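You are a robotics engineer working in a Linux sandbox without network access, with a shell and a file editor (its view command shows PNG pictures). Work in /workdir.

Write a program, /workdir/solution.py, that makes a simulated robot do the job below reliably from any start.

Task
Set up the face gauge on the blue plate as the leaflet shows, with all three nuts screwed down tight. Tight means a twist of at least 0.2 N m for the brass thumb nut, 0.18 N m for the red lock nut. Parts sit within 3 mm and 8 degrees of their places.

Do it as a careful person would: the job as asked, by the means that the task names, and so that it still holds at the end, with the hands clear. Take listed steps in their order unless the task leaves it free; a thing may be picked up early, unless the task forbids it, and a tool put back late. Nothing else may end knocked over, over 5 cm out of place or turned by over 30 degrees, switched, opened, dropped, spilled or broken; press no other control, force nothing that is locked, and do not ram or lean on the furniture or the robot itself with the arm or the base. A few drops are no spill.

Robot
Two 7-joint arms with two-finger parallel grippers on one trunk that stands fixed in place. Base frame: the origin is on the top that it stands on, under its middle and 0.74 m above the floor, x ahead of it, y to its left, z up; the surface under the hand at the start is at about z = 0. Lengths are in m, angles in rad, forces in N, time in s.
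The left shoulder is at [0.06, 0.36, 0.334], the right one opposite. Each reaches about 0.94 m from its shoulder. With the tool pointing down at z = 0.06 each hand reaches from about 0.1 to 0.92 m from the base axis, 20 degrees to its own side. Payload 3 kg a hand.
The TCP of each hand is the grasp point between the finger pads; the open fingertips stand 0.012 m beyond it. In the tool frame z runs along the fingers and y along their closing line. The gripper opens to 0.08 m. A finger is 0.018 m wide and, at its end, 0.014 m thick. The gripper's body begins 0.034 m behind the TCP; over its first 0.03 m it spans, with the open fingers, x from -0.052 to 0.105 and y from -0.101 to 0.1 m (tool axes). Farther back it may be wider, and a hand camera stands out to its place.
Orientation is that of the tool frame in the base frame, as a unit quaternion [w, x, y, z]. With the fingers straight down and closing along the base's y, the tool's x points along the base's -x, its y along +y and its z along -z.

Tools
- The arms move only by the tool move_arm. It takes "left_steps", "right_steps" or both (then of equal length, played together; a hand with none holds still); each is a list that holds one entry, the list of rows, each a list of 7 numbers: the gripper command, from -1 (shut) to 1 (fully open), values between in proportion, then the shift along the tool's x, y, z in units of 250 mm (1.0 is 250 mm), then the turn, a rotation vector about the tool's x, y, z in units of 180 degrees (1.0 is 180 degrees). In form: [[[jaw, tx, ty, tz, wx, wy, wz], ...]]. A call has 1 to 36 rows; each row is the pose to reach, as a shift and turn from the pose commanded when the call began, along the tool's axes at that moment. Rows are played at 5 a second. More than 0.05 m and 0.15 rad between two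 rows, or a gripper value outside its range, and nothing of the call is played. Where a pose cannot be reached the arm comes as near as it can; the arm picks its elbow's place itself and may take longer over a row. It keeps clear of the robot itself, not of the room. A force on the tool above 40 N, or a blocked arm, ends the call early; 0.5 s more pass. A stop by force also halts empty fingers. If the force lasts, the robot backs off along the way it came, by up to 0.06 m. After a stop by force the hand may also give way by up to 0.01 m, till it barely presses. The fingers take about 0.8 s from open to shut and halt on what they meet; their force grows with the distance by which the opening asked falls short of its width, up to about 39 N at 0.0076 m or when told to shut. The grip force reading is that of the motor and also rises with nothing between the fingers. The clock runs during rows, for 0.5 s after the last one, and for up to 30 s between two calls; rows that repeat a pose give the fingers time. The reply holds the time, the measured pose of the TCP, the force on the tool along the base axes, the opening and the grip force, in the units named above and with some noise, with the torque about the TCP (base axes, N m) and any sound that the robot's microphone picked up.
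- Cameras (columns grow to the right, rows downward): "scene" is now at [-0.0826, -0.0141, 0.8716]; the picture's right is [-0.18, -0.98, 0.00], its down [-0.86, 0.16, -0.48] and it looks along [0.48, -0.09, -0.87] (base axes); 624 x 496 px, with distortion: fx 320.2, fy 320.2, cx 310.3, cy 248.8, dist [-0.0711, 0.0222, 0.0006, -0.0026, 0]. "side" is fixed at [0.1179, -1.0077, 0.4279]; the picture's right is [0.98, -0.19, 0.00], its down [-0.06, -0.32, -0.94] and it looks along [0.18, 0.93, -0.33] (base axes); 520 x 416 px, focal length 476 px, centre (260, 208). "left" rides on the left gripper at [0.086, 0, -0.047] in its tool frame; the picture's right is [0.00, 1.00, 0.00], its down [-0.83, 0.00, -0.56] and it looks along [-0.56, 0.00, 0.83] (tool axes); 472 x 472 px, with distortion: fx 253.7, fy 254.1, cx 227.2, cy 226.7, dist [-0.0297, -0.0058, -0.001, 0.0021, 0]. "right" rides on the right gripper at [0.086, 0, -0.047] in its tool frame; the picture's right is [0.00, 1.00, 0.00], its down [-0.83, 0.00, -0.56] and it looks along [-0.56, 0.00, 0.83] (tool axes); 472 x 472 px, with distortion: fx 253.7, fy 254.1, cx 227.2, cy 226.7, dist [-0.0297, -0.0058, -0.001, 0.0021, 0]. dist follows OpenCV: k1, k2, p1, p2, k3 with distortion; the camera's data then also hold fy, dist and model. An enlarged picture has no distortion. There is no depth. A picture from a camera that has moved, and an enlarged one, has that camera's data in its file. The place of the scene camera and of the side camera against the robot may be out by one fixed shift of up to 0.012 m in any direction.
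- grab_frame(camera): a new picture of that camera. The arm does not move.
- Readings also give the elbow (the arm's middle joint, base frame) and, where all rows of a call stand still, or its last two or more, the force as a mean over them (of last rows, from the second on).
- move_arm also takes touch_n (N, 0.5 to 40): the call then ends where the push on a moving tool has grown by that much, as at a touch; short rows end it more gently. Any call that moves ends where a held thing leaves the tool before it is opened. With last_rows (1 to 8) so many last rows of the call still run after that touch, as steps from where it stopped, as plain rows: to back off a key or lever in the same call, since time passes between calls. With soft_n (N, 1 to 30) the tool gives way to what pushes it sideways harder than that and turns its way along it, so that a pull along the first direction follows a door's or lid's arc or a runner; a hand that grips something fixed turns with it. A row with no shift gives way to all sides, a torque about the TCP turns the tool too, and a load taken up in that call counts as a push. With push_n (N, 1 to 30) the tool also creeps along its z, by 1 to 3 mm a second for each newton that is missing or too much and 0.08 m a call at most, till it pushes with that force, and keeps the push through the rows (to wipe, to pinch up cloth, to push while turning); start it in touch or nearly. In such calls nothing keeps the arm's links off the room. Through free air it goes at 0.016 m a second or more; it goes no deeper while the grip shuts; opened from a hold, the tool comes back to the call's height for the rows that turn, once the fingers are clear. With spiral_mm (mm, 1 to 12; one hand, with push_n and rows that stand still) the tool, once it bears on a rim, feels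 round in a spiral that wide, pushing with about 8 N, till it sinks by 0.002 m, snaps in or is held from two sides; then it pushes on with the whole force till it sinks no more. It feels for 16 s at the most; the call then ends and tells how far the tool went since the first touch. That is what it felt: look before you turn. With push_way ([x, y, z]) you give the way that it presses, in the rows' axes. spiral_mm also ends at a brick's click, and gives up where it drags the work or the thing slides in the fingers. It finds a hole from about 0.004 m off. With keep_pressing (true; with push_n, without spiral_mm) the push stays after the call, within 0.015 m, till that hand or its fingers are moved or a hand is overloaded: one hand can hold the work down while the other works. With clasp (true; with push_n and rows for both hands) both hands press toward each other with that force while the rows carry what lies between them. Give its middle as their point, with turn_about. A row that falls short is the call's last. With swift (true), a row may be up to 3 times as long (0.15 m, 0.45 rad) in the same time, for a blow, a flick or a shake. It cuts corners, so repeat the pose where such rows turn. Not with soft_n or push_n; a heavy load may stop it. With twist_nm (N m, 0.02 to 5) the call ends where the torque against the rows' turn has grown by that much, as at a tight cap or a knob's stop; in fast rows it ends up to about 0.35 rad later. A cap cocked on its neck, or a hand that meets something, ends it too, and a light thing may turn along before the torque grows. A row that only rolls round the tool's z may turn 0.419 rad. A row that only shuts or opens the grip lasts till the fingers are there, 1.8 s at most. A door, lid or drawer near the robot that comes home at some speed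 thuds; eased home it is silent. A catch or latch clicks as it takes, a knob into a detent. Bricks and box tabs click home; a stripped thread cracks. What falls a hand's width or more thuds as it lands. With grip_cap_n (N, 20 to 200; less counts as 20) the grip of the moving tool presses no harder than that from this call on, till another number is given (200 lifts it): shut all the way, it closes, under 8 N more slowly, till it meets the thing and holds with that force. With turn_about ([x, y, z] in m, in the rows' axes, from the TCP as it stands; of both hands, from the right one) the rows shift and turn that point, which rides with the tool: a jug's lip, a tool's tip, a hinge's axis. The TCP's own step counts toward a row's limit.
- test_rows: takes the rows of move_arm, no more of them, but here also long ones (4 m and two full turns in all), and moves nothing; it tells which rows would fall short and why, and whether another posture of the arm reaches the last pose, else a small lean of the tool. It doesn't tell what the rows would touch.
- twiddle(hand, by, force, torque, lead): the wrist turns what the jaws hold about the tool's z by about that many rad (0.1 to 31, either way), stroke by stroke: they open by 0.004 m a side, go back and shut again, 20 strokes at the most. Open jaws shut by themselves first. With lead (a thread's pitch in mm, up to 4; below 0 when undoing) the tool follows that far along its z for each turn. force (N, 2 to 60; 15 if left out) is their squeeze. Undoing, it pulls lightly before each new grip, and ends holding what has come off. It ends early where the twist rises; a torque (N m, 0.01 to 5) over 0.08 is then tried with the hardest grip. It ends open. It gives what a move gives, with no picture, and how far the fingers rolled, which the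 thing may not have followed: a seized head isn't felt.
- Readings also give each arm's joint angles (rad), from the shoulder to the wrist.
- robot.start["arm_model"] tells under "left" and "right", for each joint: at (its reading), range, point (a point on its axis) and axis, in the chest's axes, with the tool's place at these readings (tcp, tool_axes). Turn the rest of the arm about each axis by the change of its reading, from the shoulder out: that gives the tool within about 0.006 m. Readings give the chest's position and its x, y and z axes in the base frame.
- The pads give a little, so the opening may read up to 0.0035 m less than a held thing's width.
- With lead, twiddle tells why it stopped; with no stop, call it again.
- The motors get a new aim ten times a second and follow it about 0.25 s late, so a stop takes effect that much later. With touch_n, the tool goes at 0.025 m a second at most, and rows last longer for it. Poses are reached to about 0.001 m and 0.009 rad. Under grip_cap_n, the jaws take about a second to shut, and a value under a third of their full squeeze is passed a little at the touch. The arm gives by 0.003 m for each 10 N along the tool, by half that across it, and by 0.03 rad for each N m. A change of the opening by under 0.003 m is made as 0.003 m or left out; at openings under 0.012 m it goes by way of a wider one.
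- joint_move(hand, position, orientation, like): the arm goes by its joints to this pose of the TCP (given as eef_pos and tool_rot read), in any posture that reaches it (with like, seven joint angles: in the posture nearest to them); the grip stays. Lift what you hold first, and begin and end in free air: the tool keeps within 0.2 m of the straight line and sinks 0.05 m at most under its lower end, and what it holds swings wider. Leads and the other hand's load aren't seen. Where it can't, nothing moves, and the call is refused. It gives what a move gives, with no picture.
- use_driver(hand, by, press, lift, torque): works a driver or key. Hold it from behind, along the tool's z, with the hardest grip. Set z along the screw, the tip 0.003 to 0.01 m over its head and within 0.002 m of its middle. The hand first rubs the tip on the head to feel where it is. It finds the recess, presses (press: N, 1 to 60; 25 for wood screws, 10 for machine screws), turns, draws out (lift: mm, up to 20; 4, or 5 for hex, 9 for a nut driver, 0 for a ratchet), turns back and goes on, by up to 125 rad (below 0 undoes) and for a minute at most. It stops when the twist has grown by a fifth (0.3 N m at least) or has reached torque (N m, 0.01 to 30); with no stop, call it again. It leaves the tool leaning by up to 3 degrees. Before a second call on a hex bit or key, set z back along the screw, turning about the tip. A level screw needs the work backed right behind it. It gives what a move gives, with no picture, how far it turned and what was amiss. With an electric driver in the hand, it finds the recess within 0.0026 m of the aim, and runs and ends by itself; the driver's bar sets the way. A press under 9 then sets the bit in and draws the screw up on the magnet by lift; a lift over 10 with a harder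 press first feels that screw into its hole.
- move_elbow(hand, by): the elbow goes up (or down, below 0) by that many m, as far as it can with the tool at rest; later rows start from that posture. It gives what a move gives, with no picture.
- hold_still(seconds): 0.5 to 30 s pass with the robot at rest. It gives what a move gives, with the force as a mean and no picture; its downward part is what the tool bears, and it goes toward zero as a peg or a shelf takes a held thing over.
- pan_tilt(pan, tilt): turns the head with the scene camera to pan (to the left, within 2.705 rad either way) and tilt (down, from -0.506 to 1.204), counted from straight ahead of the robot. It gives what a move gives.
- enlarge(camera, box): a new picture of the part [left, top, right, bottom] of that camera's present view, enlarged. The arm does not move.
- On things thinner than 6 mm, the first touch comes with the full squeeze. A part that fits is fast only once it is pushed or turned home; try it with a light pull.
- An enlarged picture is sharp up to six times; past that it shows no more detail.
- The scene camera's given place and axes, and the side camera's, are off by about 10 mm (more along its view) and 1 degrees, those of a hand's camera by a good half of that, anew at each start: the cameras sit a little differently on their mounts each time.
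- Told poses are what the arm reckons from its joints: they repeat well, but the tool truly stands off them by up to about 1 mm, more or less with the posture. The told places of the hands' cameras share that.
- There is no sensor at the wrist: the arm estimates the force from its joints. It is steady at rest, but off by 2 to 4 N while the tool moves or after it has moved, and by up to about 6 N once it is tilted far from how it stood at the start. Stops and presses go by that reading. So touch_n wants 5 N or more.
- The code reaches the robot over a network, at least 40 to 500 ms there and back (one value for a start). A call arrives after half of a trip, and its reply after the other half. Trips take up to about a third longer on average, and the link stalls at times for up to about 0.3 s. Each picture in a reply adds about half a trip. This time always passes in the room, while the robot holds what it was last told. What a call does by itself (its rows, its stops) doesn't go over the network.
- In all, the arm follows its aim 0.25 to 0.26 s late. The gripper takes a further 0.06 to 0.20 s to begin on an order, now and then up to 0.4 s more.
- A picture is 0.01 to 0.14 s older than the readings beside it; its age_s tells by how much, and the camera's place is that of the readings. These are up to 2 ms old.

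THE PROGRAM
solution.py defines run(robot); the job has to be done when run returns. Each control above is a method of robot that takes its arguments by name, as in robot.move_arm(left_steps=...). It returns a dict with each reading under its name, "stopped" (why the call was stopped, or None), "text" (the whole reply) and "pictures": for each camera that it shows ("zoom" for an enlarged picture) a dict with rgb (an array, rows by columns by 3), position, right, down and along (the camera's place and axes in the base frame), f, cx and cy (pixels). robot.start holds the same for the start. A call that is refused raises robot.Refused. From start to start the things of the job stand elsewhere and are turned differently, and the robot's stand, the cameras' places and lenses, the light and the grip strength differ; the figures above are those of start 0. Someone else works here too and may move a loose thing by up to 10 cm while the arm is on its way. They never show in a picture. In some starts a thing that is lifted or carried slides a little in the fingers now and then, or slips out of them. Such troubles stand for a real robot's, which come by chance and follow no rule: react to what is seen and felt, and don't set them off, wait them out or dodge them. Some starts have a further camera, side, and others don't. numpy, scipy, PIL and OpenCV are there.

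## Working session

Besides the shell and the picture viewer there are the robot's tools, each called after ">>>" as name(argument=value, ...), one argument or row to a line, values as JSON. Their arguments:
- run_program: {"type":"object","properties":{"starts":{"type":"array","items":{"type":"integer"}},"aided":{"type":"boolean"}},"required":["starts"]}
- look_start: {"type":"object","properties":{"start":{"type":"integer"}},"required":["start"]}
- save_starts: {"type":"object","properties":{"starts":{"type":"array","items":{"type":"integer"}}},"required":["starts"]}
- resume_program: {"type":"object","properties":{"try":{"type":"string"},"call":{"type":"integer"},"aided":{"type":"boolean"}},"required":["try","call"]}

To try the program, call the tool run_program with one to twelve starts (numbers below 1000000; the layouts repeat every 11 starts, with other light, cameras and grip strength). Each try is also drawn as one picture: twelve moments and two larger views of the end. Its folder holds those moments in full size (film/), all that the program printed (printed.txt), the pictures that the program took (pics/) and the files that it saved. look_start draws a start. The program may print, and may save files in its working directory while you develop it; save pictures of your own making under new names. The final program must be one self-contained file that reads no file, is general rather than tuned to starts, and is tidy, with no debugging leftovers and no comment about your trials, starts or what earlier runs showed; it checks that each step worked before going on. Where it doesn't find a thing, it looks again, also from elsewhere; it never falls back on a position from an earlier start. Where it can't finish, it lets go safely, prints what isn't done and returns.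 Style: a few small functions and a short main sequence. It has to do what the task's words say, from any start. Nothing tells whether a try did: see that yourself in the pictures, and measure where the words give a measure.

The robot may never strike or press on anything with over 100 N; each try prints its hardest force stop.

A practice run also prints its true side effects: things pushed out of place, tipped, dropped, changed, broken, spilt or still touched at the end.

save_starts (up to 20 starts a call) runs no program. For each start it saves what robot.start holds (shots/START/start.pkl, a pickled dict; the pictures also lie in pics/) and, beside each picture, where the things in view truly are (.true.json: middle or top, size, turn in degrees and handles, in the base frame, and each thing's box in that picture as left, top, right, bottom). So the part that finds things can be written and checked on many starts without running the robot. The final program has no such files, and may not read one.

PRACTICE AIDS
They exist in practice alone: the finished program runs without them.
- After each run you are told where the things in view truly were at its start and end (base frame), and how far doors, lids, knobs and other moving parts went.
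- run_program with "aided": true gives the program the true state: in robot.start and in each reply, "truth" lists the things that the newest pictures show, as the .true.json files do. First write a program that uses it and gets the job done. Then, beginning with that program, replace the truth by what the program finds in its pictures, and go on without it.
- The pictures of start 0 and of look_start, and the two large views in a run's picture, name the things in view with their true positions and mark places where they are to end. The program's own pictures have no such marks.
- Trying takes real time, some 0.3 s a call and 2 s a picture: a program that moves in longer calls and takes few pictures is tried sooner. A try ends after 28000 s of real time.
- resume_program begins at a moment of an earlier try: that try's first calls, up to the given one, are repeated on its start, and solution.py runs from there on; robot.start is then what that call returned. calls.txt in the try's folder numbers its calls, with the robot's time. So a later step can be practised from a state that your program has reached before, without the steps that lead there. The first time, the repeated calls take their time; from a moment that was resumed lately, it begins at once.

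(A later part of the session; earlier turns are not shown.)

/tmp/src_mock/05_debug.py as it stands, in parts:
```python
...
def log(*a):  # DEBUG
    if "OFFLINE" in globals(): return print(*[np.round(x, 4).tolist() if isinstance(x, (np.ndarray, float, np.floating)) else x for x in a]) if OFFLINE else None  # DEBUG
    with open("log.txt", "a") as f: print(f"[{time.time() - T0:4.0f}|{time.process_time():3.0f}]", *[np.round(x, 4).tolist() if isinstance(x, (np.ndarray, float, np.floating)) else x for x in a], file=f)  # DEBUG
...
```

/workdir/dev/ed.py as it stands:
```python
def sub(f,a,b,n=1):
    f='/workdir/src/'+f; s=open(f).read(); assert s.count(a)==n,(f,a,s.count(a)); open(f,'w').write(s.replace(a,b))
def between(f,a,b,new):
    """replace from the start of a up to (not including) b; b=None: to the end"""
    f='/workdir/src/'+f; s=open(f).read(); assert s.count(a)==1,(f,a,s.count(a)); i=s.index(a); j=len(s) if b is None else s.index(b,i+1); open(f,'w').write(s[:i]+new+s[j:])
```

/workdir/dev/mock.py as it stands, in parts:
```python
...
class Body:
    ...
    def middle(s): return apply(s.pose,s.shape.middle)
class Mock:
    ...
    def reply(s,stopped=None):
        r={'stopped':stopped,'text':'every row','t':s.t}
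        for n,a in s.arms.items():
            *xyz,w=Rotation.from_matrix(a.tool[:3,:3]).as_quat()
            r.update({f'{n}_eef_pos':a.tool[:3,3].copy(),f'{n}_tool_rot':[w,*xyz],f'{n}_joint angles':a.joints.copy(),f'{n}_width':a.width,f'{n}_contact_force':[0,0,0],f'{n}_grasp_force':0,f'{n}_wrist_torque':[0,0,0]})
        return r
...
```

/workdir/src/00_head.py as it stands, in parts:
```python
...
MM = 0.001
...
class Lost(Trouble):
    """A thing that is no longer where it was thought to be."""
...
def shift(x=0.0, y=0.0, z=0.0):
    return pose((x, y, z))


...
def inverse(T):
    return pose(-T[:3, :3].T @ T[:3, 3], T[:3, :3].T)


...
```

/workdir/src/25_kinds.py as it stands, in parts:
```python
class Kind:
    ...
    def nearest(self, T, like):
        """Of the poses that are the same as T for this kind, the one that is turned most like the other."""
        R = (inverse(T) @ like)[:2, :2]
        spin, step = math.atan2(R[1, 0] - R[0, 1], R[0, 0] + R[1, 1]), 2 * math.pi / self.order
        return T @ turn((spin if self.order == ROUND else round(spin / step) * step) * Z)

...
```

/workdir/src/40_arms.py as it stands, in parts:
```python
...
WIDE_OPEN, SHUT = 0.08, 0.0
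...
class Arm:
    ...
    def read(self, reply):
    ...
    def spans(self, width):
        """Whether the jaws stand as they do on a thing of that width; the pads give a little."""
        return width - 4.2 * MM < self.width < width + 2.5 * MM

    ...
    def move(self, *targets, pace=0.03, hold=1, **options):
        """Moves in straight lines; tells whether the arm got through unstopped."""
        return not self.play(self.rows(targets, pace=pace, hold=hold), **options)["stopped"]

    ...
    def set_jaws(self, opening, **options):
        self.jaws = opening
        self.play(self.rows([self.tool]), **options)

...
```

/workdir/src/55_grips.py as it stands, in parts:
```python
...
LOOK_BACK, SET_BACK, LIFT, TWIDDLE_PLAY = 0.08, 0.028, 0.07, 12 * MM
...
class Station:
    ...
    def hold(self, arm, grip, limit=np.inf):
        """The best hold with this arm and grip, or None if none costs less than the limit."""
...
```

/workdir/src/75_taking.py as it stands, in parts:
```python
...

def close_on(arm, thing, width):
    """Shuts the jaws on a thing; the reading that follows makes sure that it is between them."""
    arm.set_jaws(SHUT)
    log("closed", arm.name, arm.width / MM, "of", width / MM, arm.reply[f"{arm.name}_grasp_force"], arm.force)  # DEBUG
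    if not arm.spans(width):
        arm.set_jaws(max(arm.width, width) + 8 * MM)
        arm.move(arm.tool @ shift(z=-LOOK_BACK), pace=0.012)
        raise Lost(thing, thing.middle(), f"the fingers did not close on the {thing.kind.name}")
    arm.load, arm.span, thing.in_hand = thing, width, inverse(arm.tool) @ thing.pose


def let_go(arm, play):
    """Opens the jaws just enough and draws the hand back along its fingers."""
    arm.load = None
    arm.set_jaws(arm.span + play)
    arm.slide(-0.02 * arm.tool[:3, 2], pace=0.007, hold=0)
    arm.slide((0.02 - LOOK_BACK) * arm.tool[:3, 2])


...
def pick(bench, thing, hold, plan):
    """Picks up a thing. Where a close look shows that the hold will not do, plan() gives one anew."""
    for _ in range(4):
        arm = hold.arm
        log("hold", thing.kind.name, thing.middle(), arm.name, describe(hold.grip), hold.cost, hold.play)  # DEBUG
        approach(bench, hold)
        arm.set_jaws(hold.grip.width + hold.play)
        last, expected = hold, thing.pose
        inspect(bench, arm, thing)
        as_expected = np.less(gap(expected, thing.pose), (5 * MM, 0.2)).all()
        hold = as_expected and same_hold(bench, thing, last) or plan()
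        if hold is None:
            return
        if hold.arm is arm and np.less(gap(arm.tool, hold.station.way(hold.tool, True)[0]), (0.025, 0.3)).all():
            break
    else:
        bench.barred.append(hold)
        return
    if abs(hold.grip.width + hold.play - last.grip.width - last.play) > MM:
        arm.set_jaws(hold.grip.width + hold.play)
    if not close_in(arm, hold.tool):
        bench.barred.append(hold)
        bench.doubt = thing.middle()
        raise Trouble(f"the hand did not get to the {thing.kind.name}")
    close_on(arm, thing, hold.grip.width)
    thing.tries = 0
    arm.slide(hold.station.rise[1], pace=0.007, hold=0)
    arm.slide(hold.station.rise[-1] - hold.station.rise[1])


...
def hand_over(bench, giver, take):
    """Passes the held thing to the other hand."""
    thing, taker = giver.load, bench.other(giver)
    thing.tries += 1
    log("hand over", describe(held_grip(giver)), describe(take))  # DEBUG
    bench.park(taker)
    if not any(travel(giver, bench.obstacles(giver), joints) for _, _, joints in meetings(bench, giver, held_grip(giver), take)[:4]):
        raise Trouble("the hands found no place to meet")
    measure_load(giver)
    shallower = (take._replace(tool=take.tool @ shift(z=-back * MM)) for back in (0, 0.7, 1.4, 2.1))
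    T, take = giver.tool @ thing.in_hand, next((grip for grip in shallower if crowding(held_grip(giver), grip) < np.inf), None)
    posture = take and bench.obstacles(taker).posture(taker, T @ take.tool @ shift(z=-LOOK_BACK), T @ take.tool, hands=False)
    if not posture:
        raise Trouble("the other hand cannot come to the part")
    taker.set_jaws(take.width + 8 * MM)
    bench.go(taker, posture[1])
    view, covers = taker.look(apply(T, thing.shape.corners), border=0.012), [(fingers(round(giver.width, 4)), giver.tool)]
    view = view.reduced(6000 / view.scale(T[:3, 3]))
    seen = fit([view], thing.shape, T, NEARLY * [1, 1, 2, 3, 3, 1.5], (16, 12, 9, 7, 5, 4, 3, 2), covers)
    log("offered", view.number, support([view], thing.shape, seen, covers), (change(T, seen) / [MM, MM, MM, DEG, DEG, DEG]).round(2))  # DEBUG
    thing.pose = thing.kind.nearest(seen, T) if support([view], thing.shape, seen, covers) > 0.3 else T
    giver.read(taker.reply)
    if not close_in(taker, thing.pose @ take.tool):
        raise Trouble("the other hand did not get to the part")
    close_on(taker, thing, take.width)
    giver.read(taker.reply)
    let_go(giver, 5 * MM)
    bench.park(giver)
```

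```bash
cd /workdir; cat dev/mock.py | cut -c1-240; cat src/25_kinds.py
```

```text
# python dev/mock.py [-v] [-t TROUBLE] [-s SEED] LAYOUT...   kinematic stand-in for the robot with true-state vision
exec(open('/workdir/dev/tools.py').read()); load_src()
import argparse, traceback
ap=argparse.ArgumentParser(); ap.add_argument('-v',action='store_true'); ap.add_argument('-t',type=float,default=0); ap.add_argument('-s',type=int,default=0); ap.add_argument('-f',type=int,default=0); ap.add_argument('n',type=int,nargs='+')
OFFLINE=A.v
class Body:
    def __init__(s,kind,T): s.kind,s.shape,s.pose,s.held,s.seated=kind,kind.shape,T,{},False
    def middle(s): return apply(s.pose,s.shape.middle)
class Mock:
    class Refused(Exception): pass
    def __init__(s,n,seed):
        s.rng=np.random.default_rng(seed*100+n); s.start=pickle.load(open(f'shots/{n}/start.pkl','rb')); L=pickle.load(open(f'dev/lay_{n}.pkl','rb'))
        s.plate,s.leaflet=L['plate'],L['leaflet']; s.bodies=[Body(KINDS[k],T) for k,T,*_ in L['things']]
        if n==5:
            s.bodies=[b for b in s.bodies if b.kind.name!='pilot']+[Body(KINDS['pilot'],shift(0.089,0.002,0.0154))]
        s.arms={a:Arm(s,a) for a in ('left','right')}; s.t=0; s.calls=collections.Counter(); s.notes=[]; s.turns=0
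        s.fixed=[(MAST,np.eye(4)),(PLATE,s.plate),(LEAFLET,s.leaflet)]+[(FOOT,a.foot) for a in s.arms.values()]
        for a in s.arms.values(): a.tool=a.frames(a.joints)[0,-1]
    def note(s,*a):
        s.notes.append(' '.join(map(str,a))); log('MOCK',*a)
    def reply(s,stopped=None):
        r={'stopped':stopped,'text':'every row','t':s.t}
        for n,a in s.arms.items():
            *xyz,w=Rotation.from_matrix(a.tool[:3,:3]).as_quat()
            r.update({f'{n}_eef_pos':a.tool[:3,3].copy(),f'{n}_tool_rot':[w,*xyz],f'{n}_joint angles':a.joints.copy(),f'{n}_width':a.width,f'{n}_contact_force':[0,0,0],f'{n}_grasp_force':0,f'{n}_wrist_torque':[0,0,0]})
        return r
    def solids(s,*without): return s.fixed+[(b.shape,b.pose) for b in s.bodies if not b.held and b not in without]
    def other(s,a): return next(o for o in s.arms.values() if o is not a)
    def guard(s,a,J):
        o=s.other(a); ob=Obstacles(s.fixed,o.balls(o.joints)[0]); g=ob.arm_gaps(a,J,hands=False)[:,1:4].min(1)
        ob.clouds=[ob.clouds[1]]*2
        return np.minimum(g,[ob.box_gaps(shift(z=0)@T,hand_boxes(a.width)).min() if T[2,3]>0.03 or 1 else 1 for T in a.frames(J)[:,-1]])
    def put(s,a,j,T,ob):
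        a.joints,a.tool=j,T
        g=min(ob.box_gaps(T,hand_boxes(a.width+0.002),hand=False).min(),ob.arm_gaps(a,j)[0,0])
        if g<-0.0012: s.note('HAND HIT',a.name,T[:3,3].round(3),round(g*1000,1))
        for b in s.bodies:
            if a in b.held:
                b.pose=T@b.held[a]; c=clearance(b.shape,b.pose,s.solids())
                if c<-0.002 and not s.near_seat(b): s.note('LOAD HIT',b.kind.name,b.middle().round(3),round(c*1000,1))
    def near_seat(s,b): return any(np.linalg.norm((seat.pose(s.plate,s.plate@shift(0.077))[:2,3]-b.pose[:2,3]))<0.002 for st in leaflet_steps() for seat in st if seat.kind is b.kind) or b.kind.name in('button','pilot','column') and b.pose[2
    def scatter(s,b,at,spread):
        for i in range(300):
            up=b.kind.rests[s.rng.integers(len(b.kind.rests))]; p=at[:2]+s.rng.normal(size=2)*spread*(1+i/30)
            lv=PLATE_TOP if PLATE.distance(apply(inverse(s.plate),[[*p,0.02]]))[0]<-0.008 else 0
            T=b.kind.lying(up,s.rng.uniform(0,6.3),lv); T=shift(*(p-apply(T,b.shape.middle)[:2]))@T
            if on_bench(T[:3,3]) and clearance(b.shape,shift(z=0.001)@T,s.solids(b))>0.0005: b.pose=T; return
    def roll(s,b):
        if b.kind.order!=ROUND or abs(b.pose[2,2])>0.5 or apply(b.pose,b.shape.corners)[:,2].min()>0.01: return
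        d=unit(np.cross(b.pose[:3,2],Z))*s.rng.choice([-1,1])*0.001
        for _ in range(int(s.rng.uniform(0,200))):
            if not on_bench(b.middle()+20*d) or clearance(b.shape,pose(d)@b.pose,s.solids(b))<0.0003: break
            b.pose=pose(d)@b.pose
    def trouble(s,a):
        for b in s.bodies:
            if list(b.held)==[a] and b.pose[2,3]>0.08 and s.rng.random()<0.04*A.t:
                b.held={}; a.width=0; s.scatter(b,b.middle(),0.03); s.roll(b); s.note('slip',b.kind.name,b.middle().round(3),b.pose[2,:3].round(1))
        if not any(b.held for b in s.bodies) and s.rng.random()<0.01*A.t:
            free=[b for b in s.bodies if not b.seated and b.kind.name in PINCHES and b.pose[2,3]<0.0215 and np.linalg.norm(b.middle()-a.tool[:3,3])>0.07]
            if free:
                b=min(free,key=lambda b:np.linalg.norm(b.middle()-a.tool[:3,3])); s.scatter(b,b.middle(),0.04); s.note('moved',b.kind.name,b.middle().round(3))
    def joint_move(s,hand,position,orientation,like):
        s.calls['joint']+=1; a=s.arms[hand]; J=np.linspace(a.joints,like,int(np.abs(like-a.joints).max()/0.05)+2); g=s.guard(a,J)
        if g.min()<min(g[0],0)-0.003: s.note('refused',hand,round(g.min(),3)); raise s.Refused('no way')
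        ob=Obstacles(s.solids())
        for j in J[1:]: s.put(a,j,a.frames(j)[0,-1],ob)
        s.trouble(a); return s.reply()
    def walk(s,a,rows):
        j,T0=a.joints,a.tool
        for row in rows:
            T=T0@nudge(np.eye(4),np.r_[np.array(row[1:4])*0.25,np.array(row[4:])*math.pi]); j=a.follow(j,T)
            if j is None: return
            yield j,T
    def test_rows(s,**k):
        (n,rows),=k.items(); return {'text':'every row' if len(list(s.walk(s.arms[n[:-6]],rows[0])))==len(rows[0]) else 'no'}
    def move_arm(s,touch_n=None,push_n=None,spiral_mm=None,push_way=None,twist_nm=None,**k):
        s.calls['move']+=1; (n,rows),=k.items(); a,rows=s.arms[n[:-6]],rows[0]; want=(rows[0][0]+1)*0.04
        assert len(rows)<=36,len(rows)
        R=np.array([[0]*7]+rows); assert np.linalg.norm(np.diff(R[:,1:4],axis=0),axis=1).max()*0.25<=0.05 and np.linalg.norm(np.diff(R[:,4:],axis=0),axis=1).max()*math.pi<=0.15
        if want>0.001:
            a.width=want
            for b in s.bodies:
                if a in b.held:
                    del b.held[a]
                    if not b.held and not s.near_seat(b):
                        h=apply(b.pose,b.shape.corners)[:,2].min(); up=max(b.kind.rests,key=lambda u:max(b.pose[2,:3]@S[:3,:3]@u for S in symmetries(b.kind)))
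                        s.note('laid',b.kind.name,b.middle().round(3),round(h*1000,1)); b.pose=shift(z=-h)@b.pose
                        if max(b.pose[2,:3]@S[:3,:3]@up for S in symmetries(b.kind))<0.97: s.scatter(b,b.middle(),0.005)
        elif not any(a in b.held for b in s.bodies):
            w=a.width; a.width=0
            for b in s.bodies:
                p=apply(inverse(a.tool)@b.pose,b.shape.cloud); p=p[(np.abs(p[:,0])<0.009)&(np.abs(p[:,2]-0.0025)<0.0095)&(np.abs(p[:,1])<w/2+0.001)]
                if len(p)>2: a.width=np.ptp(p[:,1])-0.0012; b.held[a]=inverse(a.tool)@b.pose; break
        steps=list(s.walk(a,rows)); ob=Obstacles(s.solids(*[b for b in s.bodies if b.kind.name.endswith('nut') and s.near_seat(b)])); moved=steps and gap(a.tool,steps[-1][1])[0]>1e-4
        for j,T in steps if moved else (): s.put(a,j,T,ob)
        if len(steps)<len(rows): s.note('short',a.name,a.tool[:3,3].round(3))
        if moved and a.tool[2,3]>0.09: s.trouble(a)
        return s.reply()
    def twiddle(s,hand,**k):
        a=s.arms[hand]; a.width=0.039
        for b in s.bodies: b.held.pop(a,None)
        return {**s.reply('torque asked for'),'fingers rolled':15}
    def hold_still(s,**k): return s.reply()
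    def pan_tilt(s,**k): return s.reply()
class Blind:
    number=0; camera='scene'; pose=np.eye(4); told=np.eye(4)
    def __init__(s,at=None): s.at=at; s.balls=[]
    def reduced(s,f): return s
    def scale(s,p): return 1
def look(arm,points,border=0): arm.read(arm.robot.hold_still()); return Blind(np.reshape(points,(-1,3)).mean(0))
Arm.look=look
fit=lambda views,shape,T,*a,**k:T; support=lambda *a,**k:1.0
find_plate=lambda view:M.plate; find_leaflet=lambda view:M.leaflet; sight_plate=lambda v,p:(1,M.plate); solve_mounts=lambda s,p:(M.plate,{'left':np.eye(4),'right':np.eye(4)})
def bench_picture(bench):
    for arm in bench.arms: bench.park(arm)
    M.calls['head']+=1; return Blind()
def calibrate(bench,plate,real=calibrate):
    def named(arm,points,border=0): v=look(arm,points); v.camera=arm.name; return v
    Arm.look=named; real(bench,plate); Arm.look=look
def body_of(thing,within):
    return min((b for b in M.bodies if b.kind is thing.kind and not b.held and not b.seated and np.linalg.norm(b.middle()-thing.middle())<within),key=lambda b:np.linalg.norm(b.middle()-thing.middle()),default=None)
def survey(bench,view,passes):
    sees=lambda p:view.at is None or np.linalg.norm((p-view.at)[:2])<0.12
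    for t in bench.loose():
        if sees(t.middle()) and not body_of(t,0.005): bench.things.remove(t)
    for b in M.bodies:
        if sees(b.middle()) and not b.held and not b.seated and bench.missing(b.kind) and not any(body_of(t,0.005) is b for t in bench.loose()):
            bench.things.append(Thing(b.kind,shift(*M.rng.normal(size=2)*0.0007)@b.pose))
def inspect(bench,arm,thing):
    b=body_of(thing,0.015)
    if not b: raise Lost(thing,thing.middle(),f'the {thing.kind.name} is not where it was seen')
    thing.pose,thing.examined=thing.kind.nearest(b.pose,thing.pose),True
def measure_load(arm,slid=0):
    arm.read(M.hold_still()); b=next(b for b in M.bodies if M.arms[arm.name] in b.held); arm.load.in_hand=b.kind.nearest(b.held[M.arms[arm.name]],arm.load.in_hand)
def drag(arm,thing,T,step,real=drag):
    b=body_of(thing,0.01)
    if not b: return real(arm,thing,T,step)
    M.bodies.remove(b)
    try: real(arm,thing,T,step); b.pose=pose(step)@b.pose; M.note('drag',b.kind.name,b.middle().round(3))
    finally: M.bodies.append(b)
    if apply(b.pose,b.shape.corners)[:,2].min()>0.01 and PLATE.distance(apply(inverse(M.plate),[[*b.middle()[:2],0.02]]))[0]>0: M.scatter(b,b.middle(),0.005)
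sight_seat=lambda bench,arm,seat:seat_pose(bench,seat)
def height_in_seat(bench,arm,thing,seat):
    P=seat_pose(bench,seat); b=next((b for b in M.bodies if b.kind is thing.kind and not b.held and gap(b.kind.nearest(b.pose,P),P)[0]<0.003),None)
    if b: b.seated=True; thing.pose=b.pose=P; return 0.0
for n in A.n:
    M=Mock(n,A.s); t0=time.process_time(); bench=Bench(M); seats=[seat for step in leaflet_steps() for seat in step]; events=[]; times=[]
    out=print
    def print(*a): events.append(str(a[0])) if len(a)==1 else None; A.v and out(*a)
    real_over=hand_over
    def hand_over(*a): events.append('hand-over '+a[1].load.kind.name); real_over(*a)
    try:
        get_bearings(bench); times.append(round(time.process_time()-t0))
        for i,seat in enumerate(seats):
            if i<A.f:
                t=bench.loose(seat.kind)[0]; b=body_of(t,0.01); t.pose=b.pose=seat_pose(bench,seat); t.seated=b.seated=True; seat.thing=t; continue
            t1=time.process_time(); install(bench,seat); times.append(round(time.process_time()-t1))
        result='OK'
    except Exception: result='FAILED '+traceback.format_exc()[-700:]
    clear_away(bench); print=out; hand_over=real_over
    squash=lambda L:[f'{k}*{len(g)}' if len(g)>1 else g[0] for k,g in ((k,list(g)) for k,g in itertools.groupby(L,key=lambda x:x[:14]))]
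    hits=[g[0]+f' *{len(g)}' for g in (list(g) for k,g in itertools.groupby(M.notes,key=lambda x:x[:14]))]
    print(f'L{n} s{A.s}',result,round(time.process_time()-t0),'s',times,dict(M.calls),'\n   ',squash(events),'\n   ',hits[:25],flush=True)


class Kind:
    """A kind of thing: its model, its paint, how many turns about z leave it the same, and which of its
    directions may point up: when it rests firmly, and when it is propped or poised."""

    def __init__(self, name, shape, paint, order, rests, others=()):
        self.name, self.shape, self.paint, self.order = name, shape, paint, order
        self.rests, self.ups = (list(unit(np.array(ups, float))) for ups in (rests, [*rests, *others]))

    def lying(self, up, yaw, level=0.0):
        """Its pose over the origin when it rests on that level with that side up."""
        return shift(z=level - (self.shape.corners @ up).min()) @ turn(yaw * Z) @ swing(up, Z)

    def nearest(self, T, like):
        """Of the poses that are the same as T for this kind, the one that is turned most like the other."""
        R = (inverse(T) @ like)[:2, :2]
        spin, step = math.atan2(R[1, 0] - R[0, 1], R[0, 0] + R[1, 1]), 2 * math.pi / self.order
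        return T @ turn((spin if self.order == ROUND else round(spin / step) * step) * Z)

    def yaws(self, up):
        if self.order == ROUND and abs(up[2]) > 0.99:
            return [0.0]
        return np.linspace(0, 2 * math.pi, max(16, round(self.shape.radius * 900)), endpoint=False)


ROUND = 24
KINDS = {kind.name: kind for kind in (
    Kind("rack", RACK, "grey", 1, [Z]),
    Kind("stand", STAND, "grey", 1, [Z]),
    Kind("dial", DIAL, "black", 1, [(0, 4.43, 1), (0, -4.43, 1), (-0.42, 0, 1)], [(-0.12, 0, 1), X, (-0.66, 0, -1)]),
    Kind("column", COLUMN, "silver", 4, [X], [Z]),
    Kind("ring", RING, "mirror", ROUND, [Z, X]),
    Kind("clamp", CLAMP, "black", 1, [Z, -Z, Y, -Y]),
    Kind("pilot", PILOT, "black", ROUND, [Z, X, -Z], [(1.2, 0, 1)]),
    Kind("red nut", RED_NUT, "red", ROUND, [Z, -Z, X]),
    Kind("brass nut", BRASS_NUT, "brass", ROUND, [Z, -Z, X]),
    Kind("sleeve", SLEEVE, "silver", ROUND, [Z, X]),
    Kind("button", BUTTON, "silver", ROUND, [Z, X, -Z]))}
LOOKALIKES = [[KINDS[name] for name in names] for names in (
    ["rack"], ["stand"], ["dial"], ["column"], ["ring"], ["clamp", "pilot"], ["red nut"], ["brass nut"], ["sleeve", "button"])]
COUNTS = {"clamp": 2, "brass nut": 2, "sleeve": 2, "button": 3}
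IN_RACK = shift(24.9 * MM, -14.7 * MM, 22 * MM)
```

```bash
cd /workdir; export OMP_NUM_THREADS=1; grep -n "close_on(" src/*.py dev/exp*.py dev/mock.py; python - <<'EOF'
exec(open('/workdir/dev/ed.py').read())
F='75_taking.py'
between(F,'def close_on(','def let_go(','''def close_on(arm, thing, grip):
    """Shuts the jaws on a thing; the reading that follows makes sure that it is between them."""
    arm.set_jaws(SHUT)
    log("closed", arm.name, arm.width / MM, "of", grip.width / MM, arm.reply[f"{arm.name}_grasp_force"], arm.force)  # DEBUG
    if not arm.spans(grip.width):
        arm.set_jaws(max(arm.width, grip.width) + 8 * MM)
        arm.move(arm.tool @ shift(z=-LOOK_BACK), pace=0.012)
        raise Lost(thing, thing.middle(), f"the fingers did not close on the {thing.kind.name}")
    arm.load, arm.span = thing, grip.width
    thing.in_hand = thing.kind.nearest(inverse(arm.tool) @ thing.pose, inverse(grip.tool))


''')
sub(F,'close_on(arm, thing, hold.grip.width)','close_on(arm, thing, hold.grip)')
sub(F,'close_on(taker, thing, take.width)','close_on(taker, thing, take)')
EOF
cat > /tmp/mk.sh <<'EOF'
cd /workdir; export OMP_NUM_THREADS=1
(python -u dev/mock.py -t 1 -s 21 4; python -u dev/mock.py -t 3 -s 31 -f 3 0 2 4 6 8 10) > /tmp/m1.txt 2>&1 &
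python -u dev/mock.py -t 3 -s 32 -f 3 1 3 5 7 9 > /tmp/m2.txt 2>&1; wait
EOF
bash /tmp/mk.sh
```

```text
src/75_taking.py:24:def close_on(arm, thing, width):
src/75_taking.py:85:    close_on(arm, thing, hold.grip.width)
src/75_taking.py:255:    close_on(taker, thing, take.width)
Still running in the background as job /tmp/bash_jobs.1000/5c665ed83111 (pid 11312).
```

```bash
cd /workdir; cat src/20_models.py; ls shots/0/pics start0/pics
```

```text
# The plate's frame is on its top face at the centre hole, x toward the square socket.
BUTTON_HOLES = [(19.5 * math.cos(a), 19.5 * math.sin(a)) for a in (0, 120 * DEG, -120 * DEG)]
STUDS, PINS, SOCKET = [(0, 50), (0, -50)], [(0, 70), (0, -70)], (77, 0)
PLATE_TOP = 22 * MM
PLATE = Shape([block((-44.85, 99.75), (-94.7, 94.7), (-21.8, 0))]
              + [lathe((4, 0), (4, 49.9), (2.7, 51.4), at=at, sides=16) for at in STUDS]
              + [lathe((2.95, 0), (2.95, 38.8), (1.9, 40), at=at, sides=16) for at in PINS]
              + [lathe((4.9, 0), (4.9, 4), at=at, sides=8) for at in itertools.product((-35.9, 90.8), (-85.7, 85.7))],
              [(circle(6.06, 0), Z), (square(6.12, 0, SOCKET), Z)] + [(circle(4.07, 0, at), Z) for at in BUTTON_HOLES],
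              spacing=4 * MM)
LABEL = Shape([block((-45.3, -44.9), (-35.5, 35.5), (-19.5, -5))], step=3 * MM)

# The parts stand in their frames as they do on the plate; z = 0 is the face that they rest on there.
BUTTON = Shape([lathe((2.7, -12), (3.95, -10.75), (3.95, 0)), lathe((6.03, 0), (6.03, 11.2), (5.2, 12))], step=MM, spacing=2 * MM)
PILOT = Shape([lathe((3.9, -15.4), (5.9, -13.4), (5.9, 0)), lathe((12.23, 0), (12.23, 31.4), (9.8, 33.9))])
RING = Shape([lathe((25.3, 0), (26.05, 0.75), (26.05, 14.5), (25.3, 15.25), sides=48)],
             [(circle(13.5, 15.25), Z), (circle(13.5, 0), -Z)])
SLEEVE = Shape([lathe((8.5, 0), (9.03, 0.53), (9.03, 26.77), (8.5, 27.3))], [(circle(5.37, 27.3), Z), (circle(5.37, 0), -Z)], step=MM)
CLAMP = Shape([np.vstack([block((-28.8, 14.3), (-10.85, 10.85), (0, 11)), block((30.9,), (-5.95, 5.95), (0, 4.35))])],
              [(circle(radius, z, at), side) for radius, at in ((4.44, (0, 0)), (3.41, (-20, 0)))
               for z, side in ((11, Z), (0, -Z))])
BRASS_NUT, RED_NUT = (Shape([lathe((collar, 0), (collar, 3.9)), lathe((knurl - 0.88, 3.9), (knurl, 4.78), (knurl, 14.12), (knurl - 0.88, 15))],
                            [(circle(bore, 15), Z), (circle(bore, 0), -Z)])
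                      for collar, knurl, bore in ((9.13, 13.12, 4.3), (8.75, 12.62, 3.32)))
COLUMN = Shape([np.vstack([square(4.5, -17), square(5.95, -15.5), square(5.95, 0)]), block((-9.8, 9.8), (-9.8, 9.8), (0, 58.2)),
                np.vstack([square(5.95, 58.2), square(5.95, 69.9), square(4.4, 71.5)]),
                lathe((2.85, 71.5), (2.85, 83.4), (1.9, 84.4), sides=16)])
COLUMN_TIP = Shape(COLUMN.solids[-1:], step=0.5 * MM)
DIAL_HEAD = np.array([-57.4, 0, 40.85]) * MM
DIAL = Shape([block((-67, 13.9), (-11.7, 11.7), (0, 13.9)), lathe((20.7, -7.85), (20.7, 7.9))[:, [2, 0, 1]] + DIAL_HEAD,
              lathe((3.95, -14.1), (3.95, 20.2), at=(-57.4, 0), sides=16), lathe((1.85, -30.2), (1.85, -14.1), at=(-57.4, 0), sides=16)],
             [(square(6.75, 0), -Z), (square(6.75, 13.9), Z), (circle(18.6, -7.85)[:, [2, 0, 1]] + DIAL_HEAD, -X)])

# Things that only stand about; z = 0 is the table.
RACK = Shape([block((-49.8, 49.8), (-84.8, 84.8), (0, 22))],
             [(circle(4.07, 22, (-24.9, y)), Z) for y in (-20, 20, 59.7)] + [(circle(6.06, 22, (25, 44.9)), Z)], step=3 * MM)
STAND = Shape([block((-49.7, 49.7), (-34.6, 34.6), (0, 7.8)), block((-24.8, 36.8), (-7, 7), (7.8, 42.4)),
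               block((21, 30), (-4.5, 4.5), (42.4, 50))], step=3 * MM)
LEAFLET = Shape([np.vstack([block((0, 193), (-210, 210), (0,)), block((0,), (-210, 210), (3,)), block((134, 140), (-210, 210), (265,))])],
                step=5 * MM, spacing=6 * MM)

# The robot's mast and the foot of an arm, in the base frame and in the arm's own.
MAST = Shape([lathe((50, 0), (50, 49)), lathe((48, 49), (35, 88)), block((-115, 74), (-26.5, 26.5), (87, 107)),
              np.vstack([circle(16, 107), circle(18, 720, (-120, 0))])], step=0.005, spacing=0.005)
FOOT = Shape([np.vstack([circle(75, 0), circle(62, 140), block((-155, -20), (-100, 100), (0, 15)),
                         block((-125, -60), (-60, 60), (15, 125))])], step=0.02, spacing=0.01)
# The robot will not come closer than this to its own feet, or with one arm to the other.
# A thin wall keeps the arms from reaching round behind the mast.
GUARD = 28 * MM
GUARDED = {MAST: Shape([block((-450, -120), (-1, 1), (250, 650))], step=0.01, spacing=0.008),
           FOOT: Shape([lathe((74, 0), (74, 200))], step=0.02, spacing=0.008)}


def hand_boxes(opening):
    """The boxes (low and high corner, tool frame) that make up a hand; the first two are the pads."""
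    half = opening / MM / 2
    fingers = [((-9, half, -7), (9, half + 14.5, 12)), ((-10, half + 7, -20), (10, half + 24, -7)),
               ((-10.5, half + 10, -34), (10.5, half + 27, -20))]
    pairs = [box for low, high in fingers
             for box in ((low, high), ((low[0], -high[1], low[2]), (high[0], -low[1], high[2])))]
    body = [((-21, -101, -55), (21, 101, -34)), ((-30, -103, -105), (30, 103, -55)),
            ((-48, -48, -150), (48, 48, -100)), ((-32, -100, -140), (32, 100, -100)),
            ((-52, -30, -80), (-25, 30, -40)), ((25, -6, -100), (80, 6, -58)),
            ((74, -13, -75), (95, 13, -38)), ((74, -13, -75), (106, 13, -48))]
    return np.array(pairs + body) * MM
shots/0/pics:
000_left.json
000_left.png
000_left.true.json
000_right.json
000_right.png
000_right.true.json
000_scene.json
000_scene.png
000_scene.true.json
000_side.json
000_side.png
000_side.true.json

start0/pics:
000_left.json
000_left.png
000_right.json
000_right.png
000_scene.json
000_scene.png
000_side.json
000_side.png
```

```bash
cd /workdir; python - <<'EOF'
import glob,cv2,numpy as np
cands=[]
for d in ('029_start3003','029_start3006','029_start3007','032_start4005'):
    for f in sorted(glob.glob(f'runs/{d}/pics/*.png')):
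        im=cv2.imread(f).astype(int); g=((im[...,1]-im[...,2]>35)&(im[...,1]-im[...,0]>15)).mean()
        if g>0.012 and im.shape[0]==472: cands.append((d,f,g))
sel=[]
for d in ('029_start3003','029_start3006','029_start3007','032_start4005'):
    sel+= [c for c in cands if c[0]==d][:4]
ims=[]
for d,f,g in sel[:16]:
    im=cv2.resize(cv2.imread(f),(380,380)); cv2.putText(im,d[-4:]+' '+f.split('/')[-1][:3],(5,20),0,0.6,(0,255,255),2); ims.append(im)
while len(ims)%4: ims.append(np.zeros_like(ims[0]))
cv2.imwrite('/tmp/s.png',np.vstack([np.hstack(ims[i:i+4]) for i in range(0,len(ims),4)]))
EOF
ls runs/00[1-4]*/pics | head -40; ls dev/*.png 2>/dev/null
```

```text
runs/002_start0/pics:
000_left.json
000_left.png
000_right.json
000_right.png
000_scene.json
000_scene.png
000_side.json
000_side.png
001_zoom.json
001_zoom.png
002_zoom.json
002_zoom.png
003_zoom.json
003_zoom.png

runs/003_start0/pics:
000_left.json
000_left.png
000_right.json
000_right.png
000_scene.json
000_scene.png
000_side.json
000_side.png
005_zoom.json
005_zoom.png
006_right.json
006_right.png
008_zoom.json
008_zoom.png
009_zoom.json
009_zoom.png
010_zoom.json
010_zoom.png
011_zoom.json
011_zoom.png

runs/004_start0/pics:
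000_left.json
```

View /tmp/s.png

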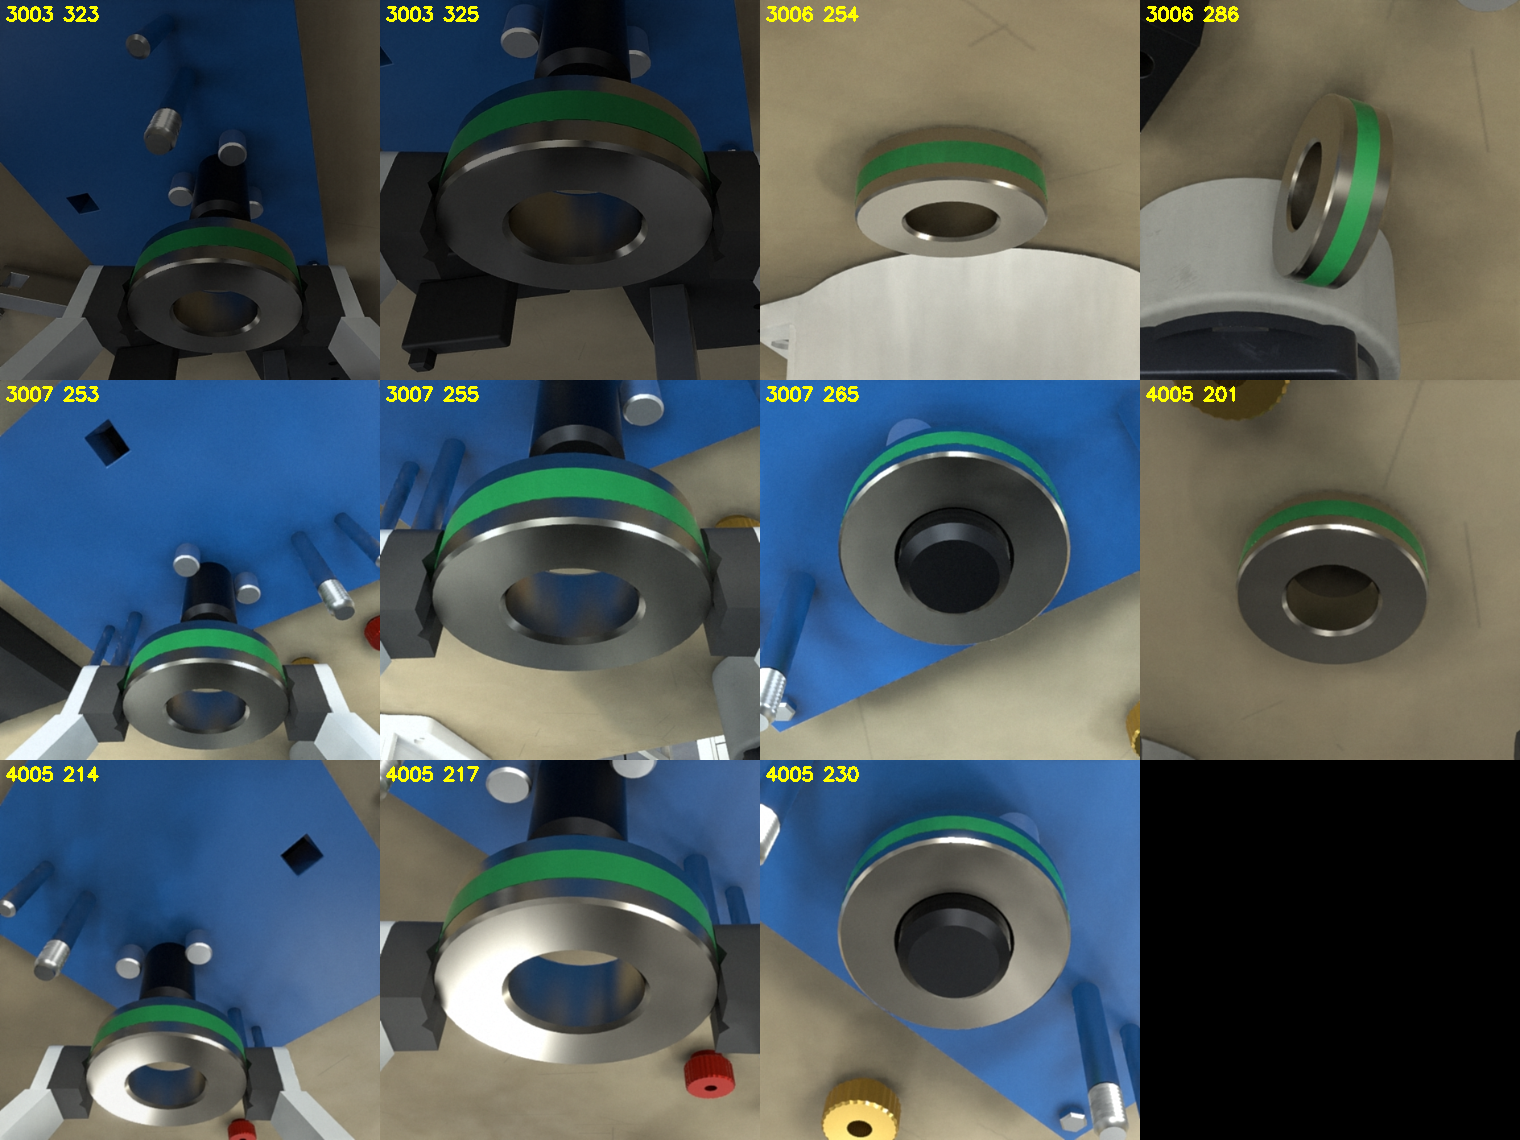

